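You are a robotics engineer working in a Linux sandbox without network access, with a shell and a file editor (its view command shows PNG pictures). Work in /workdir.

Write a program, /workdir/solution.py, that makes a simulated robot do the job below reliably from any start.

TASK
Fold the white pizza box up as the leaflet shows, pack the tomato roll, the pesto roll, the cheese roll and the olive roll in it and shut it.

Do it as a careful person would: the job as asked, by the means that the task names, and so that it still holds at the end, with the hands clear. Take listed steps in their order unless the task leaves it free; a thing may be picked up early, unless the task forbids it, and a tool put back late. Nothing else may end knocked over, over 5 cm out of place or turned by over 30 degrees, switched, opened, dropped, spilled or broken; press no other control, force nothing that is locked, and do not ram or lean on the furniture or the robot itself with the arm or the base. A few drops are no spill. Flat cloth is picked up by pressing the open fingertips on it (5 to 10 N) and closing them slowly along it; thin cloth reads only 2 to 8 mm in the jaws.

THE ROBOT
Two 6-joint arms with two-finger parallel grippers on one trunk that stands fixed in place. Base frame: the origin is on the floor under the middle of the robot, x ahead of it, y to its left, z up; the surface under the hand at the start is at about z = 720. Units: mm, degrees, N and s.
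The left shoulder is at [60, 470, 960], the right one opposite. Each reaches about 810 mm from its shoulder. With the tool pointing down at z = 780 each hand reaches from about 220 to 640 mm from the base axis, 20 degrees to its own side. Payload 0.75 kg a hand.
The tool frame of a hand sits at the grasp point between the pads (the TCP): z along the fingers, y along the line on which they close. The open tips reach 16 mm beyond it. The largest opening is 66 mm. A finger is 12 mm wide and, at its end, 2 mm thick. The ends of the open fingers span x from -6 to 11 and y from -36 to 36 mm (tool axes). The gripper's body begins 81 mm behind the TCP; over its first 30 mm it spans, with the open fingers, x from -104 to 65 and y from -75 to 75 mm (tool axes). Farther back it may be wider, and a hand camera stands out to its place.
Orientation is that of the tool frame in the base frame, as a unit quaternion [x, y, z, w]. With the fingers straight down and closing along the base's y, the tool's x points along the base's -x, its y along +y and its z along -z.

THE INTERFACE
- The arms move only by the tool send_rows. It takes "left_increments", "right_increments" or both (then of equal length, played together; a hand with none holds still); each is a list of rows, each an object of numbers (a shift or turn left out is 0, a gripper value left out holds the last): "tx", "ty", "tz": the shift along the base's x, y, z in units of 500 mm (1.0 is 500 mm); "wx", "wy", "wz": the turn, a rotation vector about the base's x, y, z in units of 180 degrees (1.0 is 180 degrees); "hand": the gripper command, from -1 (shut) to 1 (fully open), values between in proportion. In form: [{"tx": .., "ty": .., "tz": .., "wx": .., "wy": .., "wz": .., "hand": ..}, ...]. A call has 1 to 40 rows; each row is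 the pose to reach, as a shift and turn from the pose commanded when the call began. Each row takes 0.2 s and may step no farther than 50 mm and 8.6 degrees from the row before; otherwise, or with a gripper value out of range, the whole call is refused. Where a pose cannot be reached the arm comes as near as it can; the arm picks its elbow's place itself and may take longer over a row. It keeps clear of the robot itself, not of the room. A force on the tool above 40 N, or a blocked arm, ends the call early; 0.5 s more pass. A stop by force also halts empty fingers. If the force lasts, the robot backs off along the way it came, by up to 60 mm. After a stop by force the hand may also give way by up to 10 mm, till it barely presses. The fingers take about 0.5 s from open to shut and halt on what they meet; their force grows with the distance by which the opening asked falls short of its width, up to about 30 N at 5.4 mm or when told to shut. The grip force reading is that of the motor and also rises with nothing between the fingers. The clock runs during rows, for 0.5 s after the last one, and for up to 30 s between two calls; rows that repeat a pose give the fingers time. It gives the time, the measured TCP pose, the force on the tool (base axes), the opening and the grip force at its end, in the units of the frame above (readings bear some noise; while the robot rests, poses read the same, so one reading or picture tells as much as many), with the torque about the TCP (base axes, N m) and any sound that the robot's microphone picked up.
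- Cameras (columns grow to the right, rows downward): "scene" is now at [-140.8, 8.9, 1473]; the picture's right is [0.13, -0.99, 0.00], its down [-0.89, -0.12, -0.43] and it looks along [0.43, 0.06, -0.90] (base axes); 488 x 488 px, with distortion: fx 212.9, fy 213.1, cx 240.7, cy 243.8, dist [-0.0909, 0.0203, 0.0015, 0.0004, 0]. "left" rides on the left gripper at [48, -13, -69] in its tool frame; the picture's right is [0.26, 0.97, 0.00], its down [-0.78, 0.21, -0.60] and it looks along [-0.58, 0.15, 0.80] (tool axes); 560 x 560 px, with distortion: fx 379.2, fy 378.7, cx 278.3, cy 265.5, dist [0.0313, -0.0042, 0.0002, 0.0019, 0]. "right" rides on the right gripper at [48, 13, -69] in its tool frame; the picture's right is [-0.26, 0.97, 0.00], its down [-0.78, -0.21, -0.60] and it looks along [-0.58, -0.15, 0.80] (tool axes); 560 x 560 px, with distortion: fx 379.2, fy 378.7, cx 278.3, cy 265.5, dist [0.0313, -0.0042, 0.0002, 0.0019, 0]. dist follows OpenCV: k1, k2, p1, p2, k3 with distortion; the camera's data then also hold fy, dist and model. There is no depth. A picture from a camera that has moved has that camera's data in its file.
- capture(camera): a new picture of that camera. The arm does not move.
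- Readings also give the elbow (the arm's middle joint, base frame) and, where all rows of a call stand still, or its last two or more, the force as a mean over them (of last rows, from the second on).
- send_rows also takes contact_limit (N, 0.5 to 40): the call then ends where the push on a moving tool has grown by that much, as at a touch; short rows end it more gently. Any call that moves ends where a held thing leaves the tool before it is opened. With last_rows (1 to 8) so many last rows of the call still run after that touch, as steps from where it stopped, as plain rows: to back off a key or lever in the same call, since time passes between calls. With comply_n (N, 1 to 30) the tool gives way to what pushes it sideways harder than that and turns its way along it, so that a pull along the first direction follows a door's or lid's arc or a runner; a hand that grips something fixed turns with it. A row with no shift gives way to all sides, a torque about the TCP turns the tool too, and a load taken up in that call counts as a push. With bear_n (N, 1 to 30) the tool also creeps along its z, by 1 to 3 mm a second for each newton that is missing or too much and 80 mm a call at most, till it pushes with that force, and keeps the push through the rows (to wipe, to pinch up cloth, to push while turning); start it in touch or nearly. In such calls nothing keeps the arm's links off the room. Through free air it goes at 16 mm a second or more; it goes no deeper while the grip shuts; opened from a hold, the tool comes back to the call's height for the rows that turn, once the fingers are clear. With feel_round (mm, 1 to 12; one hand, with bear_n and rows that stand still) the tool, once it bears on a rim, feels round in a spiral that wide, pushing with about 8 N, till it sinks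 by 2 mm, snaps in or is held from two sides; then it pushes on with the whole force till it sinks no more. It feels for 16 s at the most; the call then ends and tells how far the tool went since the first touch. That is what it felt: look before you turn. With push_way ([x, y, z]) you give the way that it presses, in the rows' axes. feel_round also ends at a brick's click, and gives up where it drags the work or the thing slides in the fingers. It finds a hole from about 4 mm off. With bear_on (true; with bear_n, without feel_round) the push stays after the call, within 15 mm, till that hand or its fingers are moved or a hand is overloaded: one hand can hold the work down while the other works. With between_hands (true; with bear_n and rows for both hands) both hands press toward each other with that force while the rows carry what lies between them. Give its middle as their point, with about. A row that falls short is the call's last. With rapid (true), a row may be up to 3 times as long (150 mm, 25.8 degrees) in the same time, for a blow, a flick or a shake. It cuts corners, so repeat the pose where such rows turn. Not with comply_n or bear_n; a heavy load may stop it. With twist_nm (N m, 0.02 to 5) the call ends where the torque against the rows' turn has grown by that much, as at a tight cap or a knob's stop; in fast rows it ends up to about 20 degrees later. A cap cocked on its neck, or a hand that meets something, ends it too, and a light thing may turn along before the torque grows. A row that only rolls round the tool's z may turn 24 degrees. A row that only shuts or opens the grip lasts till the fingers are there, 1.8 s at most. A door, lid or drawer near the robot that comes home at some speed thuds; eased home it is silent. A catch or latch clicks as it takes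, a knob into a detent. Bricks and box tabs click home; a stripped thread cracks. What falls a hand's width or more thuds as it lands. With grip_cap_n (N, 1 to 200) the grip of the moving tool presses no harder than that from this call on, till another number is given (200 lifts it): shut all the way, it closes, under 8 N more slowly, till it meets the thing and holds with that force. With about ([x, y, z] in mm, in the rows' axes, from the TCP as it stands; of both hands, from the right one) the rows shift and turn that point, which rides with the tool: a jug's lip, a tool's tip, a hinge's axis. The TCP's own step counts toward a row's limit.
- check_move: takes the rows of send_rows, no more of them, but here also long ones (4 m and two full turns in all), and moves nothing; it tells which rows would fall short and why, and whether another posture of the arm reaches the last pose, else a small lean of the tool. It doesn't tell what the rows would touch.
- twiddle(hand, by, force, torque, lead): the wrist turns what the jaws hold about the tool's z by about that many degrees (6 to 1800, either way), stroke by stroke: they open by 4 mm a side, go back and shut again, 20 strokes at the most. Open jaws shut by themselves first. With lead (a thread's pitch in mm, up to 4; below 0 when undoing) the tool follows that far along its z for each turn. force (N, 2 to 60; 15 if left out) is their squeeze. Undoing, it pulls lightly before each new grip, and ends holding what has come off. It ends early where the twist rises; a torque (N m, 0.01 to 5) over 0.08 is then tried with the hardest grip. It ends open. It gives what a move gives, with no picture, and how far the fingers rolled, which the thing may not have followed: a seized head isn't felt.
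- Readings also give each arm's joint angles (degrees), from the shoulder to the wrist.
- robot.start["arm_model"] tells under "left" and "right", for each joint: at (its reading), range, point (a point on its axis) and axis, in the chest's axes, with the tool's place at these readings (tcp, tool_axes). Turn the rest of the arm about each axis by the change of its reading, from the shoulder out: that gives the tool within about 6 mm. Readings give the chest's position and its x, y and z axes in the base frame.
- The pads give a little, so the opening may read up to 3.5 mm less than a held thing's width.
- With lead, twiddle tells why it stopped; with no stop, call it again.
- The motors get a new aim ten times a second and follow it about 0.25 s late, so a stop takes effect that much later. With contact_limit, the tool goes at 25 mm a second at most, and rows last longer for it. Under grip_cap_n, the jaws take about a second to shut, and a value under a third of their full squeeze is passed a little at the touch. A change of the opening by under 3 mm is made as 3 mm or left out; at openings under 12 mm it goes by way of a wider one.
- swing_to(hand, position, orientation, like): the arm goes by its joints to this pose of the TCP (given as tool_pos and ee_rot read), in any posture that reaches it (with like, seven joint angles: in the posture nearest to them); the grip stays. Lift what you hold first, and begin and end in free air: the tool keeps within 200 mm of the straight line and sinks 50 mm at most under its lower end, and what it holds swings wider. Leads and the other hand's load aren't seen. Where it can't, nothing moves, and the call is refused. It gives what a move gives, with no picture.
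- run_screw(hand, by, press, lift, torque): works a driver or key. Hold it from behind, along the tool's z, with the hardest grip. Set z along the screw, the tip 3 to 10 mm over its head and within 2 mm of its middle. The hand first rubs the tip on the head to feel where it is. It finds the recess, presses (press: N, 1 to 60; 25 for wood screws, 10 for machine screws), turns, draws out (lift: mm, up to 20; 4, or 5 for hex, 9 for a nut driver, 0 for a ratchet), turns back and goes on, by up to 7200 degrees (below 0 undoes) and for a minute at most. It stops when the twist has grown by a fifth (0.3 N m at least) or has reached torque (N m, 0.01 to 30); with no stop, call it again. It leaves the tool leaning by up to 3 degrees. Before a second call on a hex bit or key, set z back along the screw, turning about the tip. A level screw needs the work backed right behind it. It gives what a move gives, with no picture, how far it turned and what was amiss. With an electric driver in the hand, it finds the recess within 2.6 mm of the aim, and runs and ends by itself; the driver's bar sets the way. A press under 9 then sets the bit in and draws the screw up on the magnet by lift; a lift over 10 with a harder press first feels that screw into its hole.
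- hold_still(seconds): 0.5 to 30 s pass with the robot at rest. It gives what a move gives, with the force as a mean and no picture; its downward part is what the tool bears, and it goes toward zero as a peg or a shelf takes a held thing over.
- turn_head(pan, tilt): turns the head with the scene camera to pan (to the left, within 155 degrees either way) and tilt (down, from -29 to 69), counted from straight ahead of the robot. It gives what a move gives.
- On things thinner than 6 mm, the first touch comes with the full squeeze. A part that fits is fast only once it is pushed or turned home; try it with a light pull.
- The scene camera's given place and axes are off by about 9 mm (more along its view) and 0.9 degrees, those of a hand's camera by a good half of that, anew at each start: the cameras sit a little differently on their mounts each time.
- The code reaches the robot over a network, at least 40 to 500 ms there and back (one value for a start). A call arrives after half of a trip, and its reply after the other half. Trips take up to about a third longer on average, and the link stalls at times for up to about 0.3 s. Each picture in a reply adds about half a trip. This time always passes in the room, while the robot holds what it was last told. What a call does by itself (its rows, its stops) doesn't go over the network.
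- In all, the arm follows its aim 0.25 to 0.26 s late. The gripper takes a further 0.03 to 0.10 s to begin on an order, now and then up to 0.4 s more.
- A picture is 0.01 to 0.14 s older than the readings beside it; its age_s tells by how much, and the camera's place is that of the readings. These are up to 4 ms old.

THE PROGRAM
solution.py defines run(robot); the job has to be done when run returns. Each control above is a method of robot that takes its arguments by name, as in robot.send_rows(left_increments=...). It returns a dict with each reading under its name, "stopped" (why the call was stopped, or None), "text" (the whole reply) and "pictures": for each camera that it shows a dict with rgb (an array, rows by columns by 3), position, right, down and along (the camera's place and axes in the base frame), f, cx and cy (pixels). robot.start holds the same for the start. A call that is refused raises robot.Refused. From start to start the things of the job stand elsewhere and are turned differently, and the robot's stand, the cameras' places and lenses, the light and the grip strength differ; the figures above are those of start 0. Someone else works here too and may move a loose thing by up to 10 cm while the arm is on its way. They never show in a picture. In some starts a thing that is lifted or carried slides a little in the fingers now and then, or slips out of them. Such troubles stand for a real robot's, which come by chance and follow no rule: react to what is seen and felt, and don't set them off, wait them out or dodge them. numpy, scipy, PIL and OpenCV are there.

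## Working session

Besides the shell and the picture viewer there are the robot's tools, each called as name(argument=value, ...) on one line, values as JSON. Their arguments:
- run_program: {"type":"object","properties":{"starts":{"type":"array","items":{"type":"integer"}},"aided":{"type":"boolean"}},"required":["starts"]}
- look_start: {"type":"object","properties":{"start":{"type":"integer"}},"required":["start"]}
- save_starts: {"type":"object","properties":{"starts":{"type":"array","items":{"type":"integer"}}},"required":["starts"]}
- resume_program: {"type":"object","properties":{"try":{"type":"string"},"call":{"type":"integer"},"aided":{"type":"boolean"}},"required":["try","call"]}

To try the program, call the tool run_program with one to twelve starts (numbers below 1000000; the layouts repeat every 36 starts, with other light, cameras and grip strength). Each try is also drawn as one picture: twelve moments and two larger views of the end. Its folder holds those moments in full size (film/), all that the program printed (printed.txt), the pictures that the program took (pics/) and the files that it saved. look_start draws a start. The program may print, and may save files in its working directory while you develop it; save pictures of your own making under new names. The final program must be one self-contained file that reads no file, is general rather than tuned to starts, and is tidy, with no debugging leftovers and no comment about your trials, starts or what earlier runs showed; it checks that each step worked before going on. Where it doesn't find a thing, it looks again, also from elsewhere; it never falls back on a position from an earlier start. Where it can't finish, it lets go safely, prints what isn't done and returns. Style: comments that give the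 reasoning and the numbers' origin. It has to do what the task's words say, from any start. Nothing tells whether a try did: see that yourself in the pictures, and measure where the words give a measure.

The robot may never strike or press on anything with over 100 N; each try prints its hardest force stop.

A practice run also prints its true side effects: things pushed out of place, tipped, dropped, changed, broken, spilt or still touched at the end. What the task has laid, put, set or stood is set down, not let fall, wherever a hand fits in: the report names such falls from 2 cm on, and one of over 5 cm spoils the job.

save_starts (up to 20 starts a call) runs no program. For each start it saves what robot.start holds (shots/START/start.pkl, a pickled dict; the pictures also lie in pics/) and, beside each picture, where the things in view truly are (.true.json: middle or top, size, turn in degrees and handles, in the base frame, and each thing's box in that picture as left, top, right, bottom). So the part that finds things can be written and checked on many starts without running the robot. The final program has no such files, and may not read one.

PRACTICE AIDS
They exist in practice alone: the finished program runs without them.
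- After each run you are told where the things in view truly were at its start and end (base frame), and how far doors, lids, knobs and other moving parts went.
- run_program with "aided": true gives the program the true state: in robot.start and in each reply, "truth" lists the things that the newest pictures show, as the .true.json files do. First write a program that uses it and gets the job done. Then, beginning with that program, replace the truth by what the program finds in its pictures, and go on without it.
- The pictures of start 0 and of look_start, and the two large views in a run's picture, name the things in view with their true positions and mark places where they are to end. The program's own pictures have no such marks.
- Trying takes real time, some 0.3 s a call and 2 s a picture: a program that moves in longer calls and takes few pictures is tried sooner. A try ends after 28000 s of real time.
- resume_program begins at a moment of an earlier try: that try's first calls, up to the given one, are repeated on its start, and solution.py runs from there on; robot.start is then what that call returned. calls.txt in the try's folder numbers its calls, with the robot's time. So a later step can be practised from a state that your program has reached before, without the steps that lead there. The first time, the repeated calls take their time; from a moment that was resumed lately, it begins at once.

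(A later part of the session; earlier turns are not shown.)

```bash
cd /workdir; ls; ls dev; wc -l dev/*.py; cat dev/mk.sh; cat dev/kin.py
```

```text
dev
pics
runs
shots
solution.py
start0
tab.py
v
a1.py
a10.py
a11.py
a2.py
a3.py
a4.py
a5.py
a6.py
a7.py
a8.py
a9.py
cam.py
crop.py
dry.py
e10.py
e11.py
e12.py
e13.py
e14.py
e15.py
e16.py
e17.py
e2.py
e3.py
e4.py
e5.py
e6.py
e7.py
e8.py
e9.py
fit0.py
fit1.py
fold.py
harness.py
kin.py
lay.py
lib.py
mk.sh
mont.py
mot.py
new.py
obs.pkl
replay.py
tr.py
vis.py
   18 dev/a1.py
   10 dev/a10.py
   13 dev/a11.py
   17 dev/a2.py
    7 dev/a3.py
   13 dev/a4.py
   27 dev/a5.py
   32 dev/a6.py
    4 dev/a7.py
   12 dev/a8.py
   14 dev/a9.py
   14 dev/cam.py
    8 dev/crop.py
   42 dev/dry.py
   25 dev/e10.py
   24 dev/e11.py
    6 dev/e12.py
    6 dev/e13.py
   19 dev/e14.py
    8 dev/e15.py
   14 dev/e16.py
    8 dev/e17.py
   34 dev/e2.py
   25 dev/e3.py
    8 dev/e4.py
   24 dev/e5.py
   17 dev/e6.py
   19 dev/e7.py
   27 dev/e8.py
   23 dev/e9.py
   68 dev/fit0.py
   61 dev/fit1.py
  100 dev/fold.py
   69 dev/harness.py
   52 dev/kin.py
   14 dev/lay.py
   13 dev/lib.py
   14 dev/mont.py
   85 dev/mot.py
   45 dev/new.py
   26 dev/replay.py
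   12 dev/tr.py
  111 dev/vis.py
 1188 total
#!/bin/bash
cd /workdir; f=$1; shift
cat dev/kin.py dev/mot.py dev/vis.py dev/fold.py dev/new.py dev/harness.py dev/$f.py > solution.py
python3 dev/dry.py "$@" > /tmp/dry.txt 2>&1; grep -q Traceback /tmp/dry.txt && tail -4 /tmp/dry.txt; grep -oE "DRY (WARN|OK).*" /tmp/dry.txt | grep -v runpy
import numpy as np
from scipy.spatial.transform import Rotation as Rot
DOWN=np.array([[-1,0,0],[0,1,0],[0,0,-1.]])
def rx(a): a=np.radians(a);c,s=np.cos(a),np.sin(a);return np.array([[1,0,0],[0,c,-s],[0,s,c]])
def ry(a): a=np.radians(a);c,s=np.cos(a),np.sin(a);return np.array([[c,0,s],[0,1,0],[-s,0,c]])
def rz(a): a=np.radians(a);c,s=np.cos(a),np.sin(a);return np.array([[c,-s,0],[s,c,0],[0,0,1]])
UP,OFF,FORE,HAND=305.94,11.31,300.,200.
SH={'left':np.array([60,470,960.]),'right':np.array([60,-470,960.])}
SG={'left':-1,'right':1}
def q6(r,h):
    q=r[h+'_joint angles']; return np.array([q[0],q[1],q[3],q[4],q[5],q[6]])
def frames(h,q):
    s=SG[h]
    R1=rz(s*q[0]); R2=R1@ry(q[1]); e=SH[h]+R1@ry(q[1]+OFF)@[0,0,UP]
    R3=R2@ry(q[2]); w=e+R3@[0,0,FORE]
    R4=R3@rz(s*q[3]); R5=R4@ry(q[4]); R6=R5@rz(s*q[5])
    p=w+R6@[0,0,HAND]
    axes=np.array([[0,0,s],R1[:,1],R1[:,1],s*R3[:,2],R4[:,1],s*R5[:,2]])
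    pts=np.array([SH[h],SH[h],e,w,w,w])
    return p,R6,axes,pts
def fk(h,q): return frames(h,q)[:2]
def ik(h,p,R,near=None):
    s=SG[h]; w=np.asarray(p)-R[:,2]*HAND-SH[h]
    a=np.degrees(np.arctan2(w[1],w[0])); r=np.hypot(w[0],w[1]); d=np.hypot(r,w[2])
    c=(d*d-UP*UP-FORE*FORE)/(2*UP*FORE)
    if abs(c)>1: return None
    b=np.arccos(c); t=np.degrees(np.arctan2(r,w[2])-np.arctan2(FORE*np.sin(b),UP+FORE*c))
    q2=t-OFF; q3=np.degrees(b)+OFF
    M=(rz(a)@ry(q2+q3)).T@R
    sols=[]
    for f in (1,-1):
        q5=f*np.degrees(np.arccos(np.clip(M[2,2],-1,1)))
        q4=np.degrees(np.arctan2(f*M[1,2],f*M[0,2])); q7=np.degrees(np.arctan2(f*M[2,1],-f*M[2,0]))
        sols.append(np.array([s*a,q2,q3,s*q4,q5,s*q7]))
    if near is None: return sols[0]
    for x in sols:
        x[[3,5]]=near[[3,5]]+(x[[3,5]]-near[[3,5]]+180)%360-180
    return min(sols,key=lambda x:np.abs(x-near).sum())
def grav(h,q):
    p,R,ax,pts=frames(h,q);e,w=pts[2],pts[3]
    ms=[(.95,SH[h]+.68*(e-SH[h]),2),(.4,e+.35*(w-e),3),(.35,e+.8*(w-e),4),(.1,w+R[:,2]*45,5),(.65,w+R[:,2]*115-R[:,0]*8,6)]
    return np.array([sum(np.dot(np.cross((c-pts[j])/1000,[0,0,-9.81*m]),ax[j]) for m,c,k in ms if k>j) for j in range(6)])
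def jac(h,q):
    p,R,ax,pts=frames(h,q)
    return np.vstack([np.cross(ax,(p-pts)/1000).T,ax.T])
BALLS=np.array([(0,55,-96,25),(0,-55,-96,25),(0,20,-96,30),(0,-20,-96,30),(-80,0,-100,28),(-45,0,-115,28),(45,0,-80,25),(4,30,0,10),(4,-30,0,10),(4,38,-35,20),(4,-38,-35,20),(4,42,-65,25),(4,-42,-65,25),(0,0,-140,40),(0,0,-200,38)],float)
def balls(h,q):
    p,R,_,pts=frames(h,q); fore=pts[3]+np.outer([.2,.4,.6,.8,1],pts[2]-pts[3])
    return np.vstack([p+BALLS[:,:3]@R.T,fore]),np.r_[BALLS[:,3],[35]*5]
def clearance(ql,qr):
    (a,ra),(b,rb)=balls('left',ql),balls('right',qr)
    return (np.linalg.norm(a[:,None]-b,axis=2)-ra[:,None]-rb).min()
```

```bash
cd /workdir; cat dev/mot.py; cat dev/new.py
```

```text
SAG=np.array([0,.187,.131,.93,.69,0]); FR0=np.array([.2,.56,.42,.12,.2,.15]); FR1=np.array([0,.08,.026,0,0,0])
GIVE=np.array([.3,.22,.25,1.5,1.5,1.5])
STIFF=np.array([.25,.187,.131,.93,.69,1.])
TIP=np.array([4.3,0,16.])
def unit(v): v=np.asarray(v,float); return v/np.linalg.norm(v)
def turn(w): return Rot.from_rotvec(np.asarray(w,float),degrees=True).as_matrix()
def rotvec(R): return Rot.from_matrix(R).as_rotvec(degrees=True)
class Arm:
    def __init__(s,h,r):
        s.h=h; s.off=np.zeros(6); s.read(r); s.lead=np.zeros(6); s.trim=np.zeros(6)
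        s.cmd=fk(h,s.q-SAG*grav(h,s.q)); s.aim=s.q.copy(); s.open=66.; s.goal=s.pose(); s.push=np.zeros(3); s.fresh()
    def fresh(s): s.drag=np.ones(6); s.doubt=np.diag(np.r_[[6]*3,[.8]*3,[.25]*6]**2)
    def read(s,r):
        h=s.h; q=q6(r,h); p=np.array(r[h+'_tool_pos']); P,R=fk(h,q)
        J=jac(h,q)[:3,:3]*1000*np.pi/180
        q[:3]+=np.linalg.solve(J.T@J+np.eye(3),J.T@(p-P))
        s.q=q; s.gap=r[h+'_opening']; s.force=np.array(r.get(h+'_mean force',r[h+'_contact_force']))
    def pose(s): return fk(s.h,s.q+s.off)
    def command(s,p,R,push):
        q=ik(s.h,p,R,s.aim+s.off)
        if q is None: raise RuntimeError(f'out of reach {s.h} {p}')
        q=q-s.off; G=grav(s.h,q)
        s.lead=np.clip(s.lead+(q-s.aim)/.06,-1,1); s.aim=q
        return fk(s.h,q-SAG*G+s.lead*s.drag*(FR0+FR1*abs(G))+GIVE*(jac(s.h,q)[:3].T@push))
    def learn(s,before):
        G=grav(s.h,s.q); J=jac(s.h,s.q); J[:3]*=np.radians(1000); J[3:]=s.cmd[1].T@J[3:]; rub=s.lead*(FR0+FR1*abs(G)); qc=ik(s.h,*s.cmd,s.q)
        if qc is None or abs(s.q[4])<12: return
        use=(abs(s.lead)>.99)&((s.q-before)*s.lead>.7); H=np.c_[np.linalg.inv(J),-np.diag(rub)][use]; miss=(s.q-qc-SAG*G+rub*s.drag)[use]
        S=H@s.doubt@H.T+np.diag(np.array([.2,.2,.2,.5,.35,.5])[use]**2)
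        if not use.any() or miss@np.linalg.solve(S,miss)>40: return
        K=s.doubt@H.T@np.linalg.inv(S); x=K@miss; s.doubt=s.doubt-K@H@s.doubt+np.diag(np.r_[[.15]*3,[.02]*3,[.005]*6]**2)
        s.cmd=(s.cmd[0]+x[:3],s.cmd[1]@turn(x[3:6])); s.drag=s.drag+x[6:]
    def halt(s):
        s.cmd=fk(s.h,s.q-SAG*grav(s.h,s.q)); s.aim=s.q.copy(); s.goal=s.pose(); s.lead*=0
        s.doubt[:6]=0; s.doubt[:,:6]=0; s.doubt[:6,:6]=np.diag(np.r_[[6]*3,[.8]*3]**2)
def line(a,b,mm,deg):
    w=rotvec(b[1]@a[1].T); d=b[0]-a[0]; n=int(np.ceil(max(np.linalg.norm(d)/mm,np.linalg.norm(w)/deg,1e-6)))
    return [(a[0]+d*i/n,turn(w*i/n)@a[1]) for i in range(1,n+1)]
class Rig:
    def __init__(s,robot):
        s.robot=robot; s.arms={h:Arm(h,robot.start) for h in SH}; s.pair()
    def pair(s): l,r=s.arms['left'],s.arms['right']; l.other=r; r.other=l
    def play(s,paths,free=False,**kw):
        """paths: {arm: [(p,R,opening,push)]}"""
        n=max(map(len,paths.values())); C={}; before={a:a.q.copy() for a in paths}
        for a,path in paths.items():
            path=path+path[-1:]*(n-len(path)); C[a]=[a.command(p,R,f)+(o,) for p,R,o,f in path]
            a.goal=path[-1][:2]; a.open=path[-1][2]; a.push=path[-1][3]
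        rows={a:[] for a in C}; prev={a:a.cmd for a in C}
        for i in range(n):
            k=int(max(max(np.linalg.norm(C[a][i][0]-prev[a][0])/48,np.linalg.norm(rotvec(C[a][i][1]@prev[a][1].T))/8.3) for a in C))+1
            for a in C:
                p,R,o=C[a][i]; w=rotvec(R@prev[a][1].T)
                rows[a]+=[(prev[a][0]+(p-prev[a][0])*j/k,turn(w*j/k)@prev[a][1],o) for j in range(1,k+1)]; prev[a]=(p,R)
        n=len(next(iter(rows.values()))); i=0
        while i<n:
            m=min(40,n-i)
            while any(np.linalg.norm(rotvec(r[1]@a.cmd[1].T))>170 for a in C for r in rows[a][i:i+m]): m-=1
            args={a.h+'_increments':[dict(zip(('tx','ty','tz','wx','wy','wz','hand'),map(float,[*((p-a.cmd[0])/500),*(rotvec(R@a.cmd[1].T)/180),np.clip(o/33-1,-1,1)]))) for p,R,o in rows[a][i:i+m]] for a in C}
            r=s.robot.send_rows(**args,**kw); i+=m
            for a in C: a.cmd=rows[a][i-1][:2]
            for a in s.arms.values(): a.read(r)
            if r['stopped'] or 'approached as far' in r['text']:
                print('STOPPED',r['stopped'] or [l for l in r['text'].split('\n') if 'approached' in l])
                for a in C: a.halt()
                return r
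        if free:
            for a in C: a.learn(before[a])
        return r
    def path(s,a,poses,opening=None,push=(0,0,0),mm=30,deg=7):
        o=a.open if opening is None else opening; out=[]; last=a.goal
        for P in poses: out+=[(p,R,o,np.array(push,float)) for p,R in line(last,P,mm,deg)]; last=P
        return out
    def go(s,a,*poses,opening=None,push=(0,0,0),mm=30,deg=7,rest=0,**kw):
        path=s.path(a,poses,opening,push,mm,deg); return s.play({a:path+path[-1:]*rest},**kw)
    def route(s,a,pose,opening=None):
        q0=a.aim+a.off; q1=ik(a.h,*pose)
        if q1 is None: raise RuntimeError(f'out of reach {a.h} {pose[0]}')
        T=[fk(a.h,q0+(q1-q0)*t) for t in np.linspace(0,1,21)]
        cost=np.r_[0,np.cumsum([max(np.linalg.norm(b[0]-c[0])/38,np.linalg.norm(rotvec(b[1]@c[1].T))/7.5,1e-6) for b,c in zip(T[:-1],T[1:])])]
        t=np.interp(np.linspace(0,cost[-1],int(cost[-1])+2)[1:],cost,np.linspace(0,1,21))
        return [fk(a.h,q0+(q1-q0)*k)+(a.open if opening is None else opening,np.zeros(3)) for k in t]
    def travel(s,a,pose,opening=None,rest=0):
        path=s.route(a,pose,opening); return s.play({a:path+path[-1:]*rest},free=True)
def at(point,R,local=TIP): return np.asarray(point,float)-R@local,R
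def jaw(O,E,o,t,e,z,g,tip):
    """Hand over a crease: tilted inward by t, with its inner (-1), middle (0) or outer (1) tip at e outside the crease and z over the table."""
    s,v,lean=o
    return at(O+E@[e,v,z],E@ry(-t)@rx(lean)@rz(-90*s)@DOWN,TIP+[0,tip*s*g/2,0])
def ray(a): return np.array([np.cos(np.radians(a)),np.sin(np.radians(a))])
def slant(a,pose,up):
    """The pose from which shoulder and elbow both turn downward to reach this one."""
    p,R=pose; q=ik(a.h,p,R)
    if q is None: return pose
    _,_,ax,pts=frames(a.h,q); d=np.cross(ax[1],pts[3]-pts[1])+np.cross(ax[2],pts[3]-pts[2])
    return p+d*up/d[2],R
def land(rig,a,pose,opening,force):
    p,R=slant(a,pose,24); rig.travel(a,(p+[0,0,45],R),opening=opening); rig.go(a,(p,R),mm=15,free=True,grip_cap_n=200)
    rig.go(a,slant(a,pose,7),mm=8,free=True); rig.go(a,pose,mm=4); return rig.go(a,pose,push=(0,0,-force),rest=1)
def nip(rig,a,O,E,W,phi,note=print,spots=(0,),top=42,cap=9,force=14,pull=1):
    edge=W*np.cos(np.radians(phi))+1.5*np.sin(np.radians(phi)); g=min(66,edge+16); tilt=lambda step:-np.degrees(step/W); t0=tilt(3.3) if phi<4 else -1
    first=lambda o:jaw(O,E,o,t0,edge+3.5,CARD+g*np.sin(np.radians(t0)),g,1)
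    o=choose(a,[(s,v,0) for s in (1,-1) for v in spots],lambda o:[slant(a,first(o),24),first(o)]+[jaw(O,E,o,t,-4,CARD,W,-1) for t in np.linspace(0,top,8)],lambda o:spots.index(o[1]))
    press=np.array([0,0,-force]); land(rig,a,first(o),g,force); rig.go(a,a.goal,opening=edge+3,rest=1,push=press); note('close')
    held=edge+2; e=edge+3.5-(g+held)/2; rows=[]
    T=np.r_[t0+np.array([0,0,0,.4,.8,1.2,1.7,2.6,4,6.5]),np.linspace(t0+6.5,top,13)[1:]]
    for i,t in enumerate(T):
        e-=pull*(2 if i<5 else .7); rows.append(jaw(O,E,o,t,e,CARD,held,-1)+(edge+(3 if i<6 else -6),press))
    rig.play({a:rows[:10]},grip_cap_n=cap); note('lift'); rig.play({a:rows[10:]}); note('top')
    held=a.gap; wide=min(66,held+12)
    rig.play({a:[jaw(O,E,o,top,e,CARD,g,-1)+(g,press*k) for g,k in zip(np.linspace(held,wide,5)[1:],(.5,.2,0,0))]},grip_cap_n=200)
    p,R=a.goal; rig.go(a,(p+[0,0,8],R),(p+[0,0,70],R),mm=12,free=True)
def wrap(rig,a,O,E,W,phi,goal,note=print,spots=(0,),t0=-15,cap=9):
    hinge=np.array([0,CARD/2]); h=min(18,((hinge+W*ray(phi))[1]-1.5-4.5)/np.cos(np.radians(t0))); r=W-h
    def roll(o,f):
        m=np.radians(90+t0-f); g=h*np.tan(m)+CARD/np.cos(m)
        return jaw(O,E,o,t0,*(hinge+W*ray(f)+1.5*ray(f-90)-h*ray(90+t0)),g,1),g
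    swing=lambda o,t:jaw(O,E,o,t,*(hinge+r*ray(90+t)),0,0)
    iron=lambda o,f,t,g:jaw(O,E,o,t,*(hinge+r*ray(f)+1.5*ray(f-90)),g,1)
    o=choose(a,[(s,v,0) for s in (1,-1) for v in spots],lambda o:[roll(o,phi)[0]]+[swing(o,t) for t in np.linspace(t0,42,6)]+[iron(o,goal,20,24)],lambda o:spots.index(o[1]))
    (p,R),g=roll(o,phi); print(f'h{h:.0f} g{g:.0f}',end=' ')
    rig.travel(a,(p+[0,0,65],R),opening=min(66,g+15)); rig.go(a,(p,R),mm=12,free=True,grip_cap_n=200); note('set')
    rig.go(a,a.goal,opening=0,grip_cap_n=cap,rest=4); note('close')
    mid=(phi+90+t0)/2
    for f0,f1 in ((phi,mid),(mid,90+t0)): rig.go(a,*[roll(o,f)[0] for f in np.linspace(f0,f1,6)[1:]]); note('roll')
    rig.go(a,*[swing(o,t) for t in np.linspace(t0,42,12)],grip_cap_n=200); note('swing')
    rows=[iron(o,132,42,g)+(g,np.zeros(3)) for g in np.linspace(3,24,8)[1:]]
    rig.play({a:rows}); note('open')
    rig.go(a,*[iron(o,132+(goal-132)*k,42-22*k,24) for k in np.linspace(0,1,7)[1:]],rest=1); note('iron')
    rig.go(a,*[iron(o,goal+(100-goal)*k,20-20*k,24) for k in np.linspace(0,1,7)[1:]],iron(o,80,0,24)); rise(rig,a,60); note('done')
```

```bash
cd /workdir; cat dev/fold.py; cat dev/harness.py
```

```text
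CAP,BIAS=8,3
def frame(pose,uv,out): return place(pose,[*uv,0]),rz(pose[2]+out)
def best_side(a,poses_of):
    def cost(s):
        q=ik(a.h,*poses_of(s)[0]); worst=0
        if q is None: return 999
        for P in poses_of(s):
            q=ik(a.h,*P,q)
            if q is None: return 999
            worst=max(worst,abs(q[5]))
        return worst
    return min((1,-1),key=cost)
def drag(rig,a,pose,new,uv=(0,0)):
    R=min((rz(pose[2]+k)@DOWN for k in (0,90,180,270)),key=lambda R:abs(ik(a.h,*at(place(pose,[*uv,3]),R))[5]))
    p=place(pose,[*uv,3]); rig.travel(a,at(p+[0,0,80],R),opening=66); rig.go(a,at(p+[0,0,10],R),mm=15,free=True); rig.go(a,at(p,R),mm=3,push=(0,0,-4))
    R=rz(new[2]-pose[2])@R; p=place(new,[*uv,3])
    rig.go(a,at(p,R),mm=10,deg=3,push=(0,0,-4)); a.goal=a.pose(); rig.go(a,(a.goal[0]+[0,0,80],a.goal[1]),mm=12)
def stroke(rig,a,O,E,W,phi,goal,note=print,spots=(0,),top=42):
    """One stroke of one hand on a flap: O on its crease, E's x points outward, W its width, phi its angle now."""
    edge=W*np.cos(np.radians(phi))+1.5*np.sin(np.radians(phi)); flat=phi<6
    D=2.5 if flat else min(61-edge,(W*np.sin(np.radians(goal-90-top))+1.5)/np.cos(np.radians(top))); g=W+D if flat else min(66,D+max(edge,0)+10)
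    def pose(t,e,z,g,tip=-1,o=None):
        s,v=o or pick; return at(O+E@[e,v,z],E@ry(-t)@rz(-90*s)@DOWN,TIP+[0,tip*s*g/2,0])
    pick=choose(a,[(s,v) for s in (1,-1) for v in spots],lambda o:[pose(-8,-D,75,g,o=o)]+[pose(t,-D,CARD,g,o=o) for t in range(-8,top+1,10)],lambda o:spots.index(o[1]))
    def anchor():
        p,R=a.pose(); return ((p+R@(TIP+[0,-pick[0]*a.gap/2,0])-O)@E)[0]
    press=E@[-BIAS,0,-13]; t0=-np.degrees(CARD/g) if flat else 0
    if flat:
        rig.travel(a,pose(-8,W+8,75,g,1),opening=g); rig.go(a,pose(-8,W+8,9,g,1),mm=15,free=True,grip_cap_n=200)
        rig.go(a,pose(-8,W+8,0,g,1),pose(-8,W-4,0,g,1),mm=3,push=(0,0,-4)); rig.go(a,pose(t0,W-4,0,g,1),deg=2,push=(0,0,-6))
    else:
        rig.travel(a,pose(0,-D,75,g),opening=g); rig.go(a,pose(0,-D,12,g),mm=15,free=True,grip_cap_n=200); rig.go(a,pose(0,-D,CARD,g),mm=3,push=(0,0,-6))
    e=anchor(); rig.go(a,pose(t0,e,CARD,g),push=press); note(f'set e{e:.0f}')
    rig.go(a,a.goal,opening=0,grip_cap_n=CAP,push=press,rest=3 if flat else 6); note(f'close e{anchor():.0f}'); t=t0
    for t1 in (12,27,top):
        e=anchor(); g=a.gap
        rig.go(a,*[pose(k,e,CARD,g) for k in np.linspace(t,t1,7)[1:]],push=press); t=t1; note(f't{t:.0f} e{anchor():.0f}')
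    for i in range(4):
        if abs(g-a.gap)<2: break
        g=a.gap; rig.go(a,pose(t,anchor(),CARD,g),push=press,rest=2); note(f'more e{anchor():.0f}')
    e=anchor(); g=a.gap; wide=min(66,max(g+12,D+W*.8+8))
    rows=[pose(t*(1-k),e,CARD,w)+(w,press*.3) for k in np.linspace(0,1,9)[1:] for w in [g+(wide-g)*min(1,2*k)]]
    rig.play({a:rows+[pose(0,e,z,wide)+(wide,np.zeros(3)) for z in (10,22,40,60,75)]},grip_cap_n=200); note('done')
def strain(a,poses):
    """How awkward the poses are for the arm; infinite where it cannot take them."""
    q=None; worst=0
    for P in poses:
        q=ik(a.h,*P,q)
        if q is None or q[2]<32 or q[1]>66 or not -100<q[4]<121 or max(abs(q[3]),abs(q[5]))>168: return np.inf
        room=clearance(*((q,a.other.q) if a.h=='left' else (a.other.q,q)))
        c,r=balls(a.h,q); room=min(room,(np.hypot(np.maximum(c[:,0]-185,0),np.maximum(c[:,2]-833,0))-r).min()-16)
        if room<0: return np.inf
        worst=max(worst,max(0,25-room)*2+max(0,50-q[2])+max(0,30-abs(q[4]))+max(0,abs(q[5])-90)/5+max(0,abs(q[3])-90)/5)
    return worst
def choose(a,options,poses_of,cost=lambda o:0):
    best=min(options,key=lambda o:strain(a,poses_of(o))+cost(o))
    if strain(a,poses_of(best))==np.inf: raise RuntimeError('out of reach')
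    return best
def heading(a,p): return np.degrees(np.arctan2(*(np.asarray(p)-SH[a.h])[1::-1]))
def hold(rig,a,p,lean=30,force=8,opening=50):
    pose=lambda l:rz(heading(a,p))@ry(-l)@DOWN
    R=pose(choose(a,range(0,41,5),lambda l:[at(p,pose(l)),at(p+[0,0,90],pose(l))],lambda l:abs(l-lean)/2))
    rig.travel(a,at(p+[0,0,90],R),opening=opening); rig.go(a,at(p+[0,0,10],R),mm=20,free=True); rig.go(a,at(p,R),mm=3,push=(0,0,-force))
def rise(rig,a,dz=90,opening=None):
    p,R=a.pose(); a.goal=(p,a.goal[1]); rig.go(a,(p+[0,0,dz],a.goal[1]),mm=15,opening=opening,free=True)
def fold_ear(rig,a,box,su,sv,goal,note=print,r=38,z=16):
    S=rz(box[2])@ry(su*3); O=place(box,[su*99,sv*90.7,1.5])
    def pose(t,o):
        E=S@rz(su*sv*t); return at(O+E@[0,sv*r,z],E@rx(sv*o[1])@rz(90*o[0])@DOWN)
    s=choose(a,[(s,l) for s in (1,-1) for l in (-20,-10,0,10,20)],lambda s:[pose(t,s) for t in np.linspace(0,goal,12)],lambda o:abs(o[1])/2); print(s,end=' ')
    p,R=pose(0,s); rig.travel(a,(p+[0,0,70],R),opening=36); rig.go(a,(p,R),mm=15,free=True); rig.go(a,(p,R),opening=0,rest=2,grip_cap_n=200); note('grip')
    arc=lambda t0,t1:[pose(t,s) for t in np.linspace(t0,t1,int(abs(t1-t0)/6)+2)[1:]]
    rig.go(a,*arc(0,90)); note('90'); rig.go(a,*arc(90,goal),rest=1); note('top'); rig.robot.capture(camera=a.h)
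    rig.go(a,*arc(goal,88)); rig.go(a,a.goal,opening=20,rest=1); rise(rig,a,70); note('done')
def shift(rig,a,box,new,su):
    """Slide the box by a raised side."""
    def pose(b,o): s,v,lean=o; return at(place(b,[su*101,v,28]),rz(b[2])@ry(su*4)@rx(lean)@rz(90*s)@DOWN)
    o=choose(a,[(s,v,l) for s in (1,-1) for v in (-60,0,60) for l in (-30,-15,0,15,30)],lambda o:[pose(box+(new-box)*k,o) for k in (0,.5,1)],lambda o:abs(o[2])+abs(o[1])/20)
    p,R=pose(box,o); rig.travel(a,(p+[0,0,70],R),opening=44); rig.go(a,(p,R),mm=15,free=True); rig.go(a,(p,R),opening=0,rest=2,grip_cap_n=200)
    rig.go(a,pose(new,o),mm=15,deg=4,rest=1); rig.go(a,a.goal,opening=30,rest=1); rise(rig,a,70)
def park(rig,a): rig.travel(a,(SH[a.h]+rz(SG[a.h]*10)@[330,0,-30],rz(SG[a.h]*10)@DOWN))
def chain(al,wt,iw,d):
    D=lambda t:np.array([-np.cos(np.radians(t)),np.sin(np.radians(t))])
    return np.array([-94,1.5])+51.1*D(al)+6.9*D(al+wt)+d*D(al+wt+iw)+1.5*D(al+wt+iw-90)
def fold_front(rig,a,box,bent,note=print):
    edge=chain(0,bent,0,49.5); under=min(edge[1]-2,14)
    W=[(edge-[12,under],35,0),(edge-[-2,under],35,0)]
    W+=[(chain(al,bent+3,0,47)-[0,under],35,0) for al in (8,16,25,35,45)]
    W+=[(chain(al,wt,0,d),lean,g) for al,wt,d,lean,g in ((58,20,38,38,20),(72,20,36,42,36),(85,22,33,45,48),(90,45,30,45,50))]
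    for wt,iw,d,z in ((68,0,29,38),(88,0,28,33),(92,20,27,31),(92,40,26,30),(92,58,25,29),(91,75,24,28),(90,90,24,28.6)):
        A=chain(90,wt,iw,d); d=A-[-95.5,z]; W.append((A,np.degrees(np.arctan2(d[1],d[0])),np.hypot(*d)))
    def poses(o):
        s,u,side=o; return [at(place(box,[u,*A]),rz(box[2])@rx(lean)@ry(side)@rz(90-90*s)@DOWN,TIP+[0,s*g/2,0]) for A,lean,g in W]
    o=choose(a,[(s,u,l) for s in (1,-1) for u in (0,-20) for l in (0,-10,-20)],poses,lambda o:abs(o[2])+abs(o[1])/5); P=poses(o); print(o)
    rig.travel(a,(P[0][0]+[0,0,70],P[0][1]),opening=0); rig.go(a,(P[0][0]+[0,0,6],P[0][1]),mm=15,free=True); rig.go(a,P[0],mm=3)
    for i in range(1,len(W)):
        sub=line(P[i-1],P[i],6,4); f=rz(box[2])@[0,2,0]
        rig.play({a:[q+(W[i-1][2]+(W[i][2]-W[i-1][2])*(j+1)/len(sub),f) for j,q in enumerate(sub)]},grip_cap_n=200); note(f'w{i}')
    rig.go(a,a.goal,opening=0,push=f,rest=3); note('shut')
    rig.go(a,a.goal,opening=40,rest=2); note('open'); rise(rig,a,70)
import pickle,os,sys
np.set_printoptions(precision=1,suppress=True,linewidth=200)
SHORT={'left side':'LS','right side':'RS','left front ear':'LFE','right front ear':'RFE','left back ear':'LBE','right back ear':'RBE','front wall':'FW','wall top':'WT','inner wall':'IW','back wall':'BW','lid':'LID','left lid wing':'LW','right lid wing':'RW','lid flap':'LF'}
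class Spy:
    def __init__(s,robot,n=0):
        s.r=robot; s.start=robot.start; s.Refused=robot.Refused; s.n=n; s.log=[]; s.T={}; s.note(robot.start)
    def note(s,r):
        s.last=r
        if 'truth' in r:
            t=r['truth']; t=t['things'] if isinstance(t,dict) else t
            s.now={x['name'].replace('white pizza box','').strip():x for x in t}; s.T.update(s.now)
    def __getattr__(s,k):
        f=getattr(s.r,k)
        def g(**kw):
            r=f(**kw); s.n+=1; s.note(r); s.log.append((s.n,k,kw if k!='send_rows' else None,r))
            snd=[l for l in r['text'].split('\n') if any(w in l.lower() for w in ('sound','click','thud','heard'))]
            if snd: print('  ',s.n,snd)
            return r
        return g
    def box(s):
        t=s.T['']; c=np.array(t['centre']); yaw=t['yaw']
        return np.array([c[0],c[1],720.]),rz(yaw)
    def state(s):
        n=getattr(s,'now',{}); b=n.get('')
        return (f"box {b['centre']} y{b['yaw']:.0f} t{b['tilt']} " if b else '')+' '.join(f"{SHORT.get(k,k)}{t['now']:.0f}" for k,t in n.items() if 'now' in t and abs(t['now'])>.5)
def show(rig,a,tag=''):
    p,R=a.pose(); print(rig.robot.n,tag,'err',p-a.goal[0],'F',a.force,'gap',a.gap,'|',rig.robot.state())
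def checkpoint(obj,rig):
    r=rig.robot; pickle.dump(({h:{k:v for k,v in a.__dict__.items() if k!='other'} for h,a in rig.arms.items()},obj),open(f"ck_{r.n}.pkl","wb")); print("checkpoint",r.n)
def dump(spy): pickle.dump(spy.log,open('log.pkl','wb'))
def restore(robot,run,n):
    import glob
    spy=Spy(robot,n); A,obj=pickle.load(open(glob.glob(f'/workdir/runs/{run}*')[0]+f'/ck_{n}.pkl','rb'))
    rig=Rig.__new__(Rig); rig.robot=spy; rig.arms={}
    for h in A: rig.arms[h]=Arm.__new__(Arm); rig.arms[h].__dict__=A[h]
    [a.fresh() for a in rig.arms.values() if not hasattr(a,'doubt')]; rig.pair(); return spy,rig,obj
PARTS={'':(0,0),'lid':(0,234),'back wall':(0,119.5),'front wall':(0,-119.5),'inner wall':(0,-176.7)}
def tbox(spy,shift=(-5.4,.5)):
    n=spy.now; b=n.get('') or spy.T['']; yaw=b['yaw']
    far=[k for k in ('lid','inner wall') if k in n and abs(n[k]['centre'][2]-721.5)<2]
    if far:
        d=(np.array(n[far[0]]['centre'])-b['centre'])*np.sign(PARTS[far[0]][1]); yaw=np.degrees(np.arctan2(-d[0],d[1]))
    return np.array([b['centre'][0]+shift[0],b['centre'][1]+shift[1],yaw])
def noter(spy,a,part):
    def note(tag):
        t=spy.T.get(part); print(f"{spy.n}{tag}[g{a.gap:.0f} {t['now'] if t else -1:.0f}°]",end='\n' if tag in ('back','done') else ' ')
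    return note
def flap(rig,a,part,uv,out,W,rest,goal,spots=(0,),n=6):
    spy=rig.robot
    for i in range(n):
        if part not in spy.now: spy.capture(camera=a.h)
        phi=spy.T[part]['now']; b=tbox(spy)
        if phi>rest: break
        print(b,end=' '); stroke(rig,a,*frame(b,uv,out),W,phi,goal,noter(spy,a,part),spots)
def teller(spy,a,*keys):
    def note(tag): print(spy.n,tag,'g',a.gap,'e',a.pose()[0]-a.goal[0],spy.state()[4:].replace('.0','') if not keys else ' '.join(w for w in spy.state().split()[4:] if w.rstrip('-0123456789') in keys))
    return note
if os.getcwd()=='/tmp/dry':
    _shift,_tbox,FAKE=shift,tbox,[]
    def shift(rig,a,box,new,*k): _shift(rig,a,box,new,*k); FAKE.append(new)
    def tbox(spy): return FAKE[-1] if FAKE else _tbox(spy)
def tracer(spy,a,part,O,E,text=False):
    def note(tag,r=None):
        t=spy.T.get(part); p,R=a.pose(); T=sorted([((p+R@(TIP+[0,s*a.gap/2,0])-O)@E)[[0,2]].round(1).tolist() for s in (-1,1)])
        print(f"{spy.n} {tag} {t['now'] if t else -1:.0f}° g{a.gap:.1f} S{spy.last[a.h+'_grasp_force']:.0f} {T} F{(a.force@E).round()} {spy.T['']['centre']}",[l for l in r['text'].split('\n') if not l.startswith(('left','right','chest','head','clock','stops'))] if r and text else '')
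    return note
if os.getcwd()=='/tmp/dry':
    _drag=drag
    def drag(rig,a,box,new,*k): _drag(rig,a,box,new,*k); FAKE.append(new)
```

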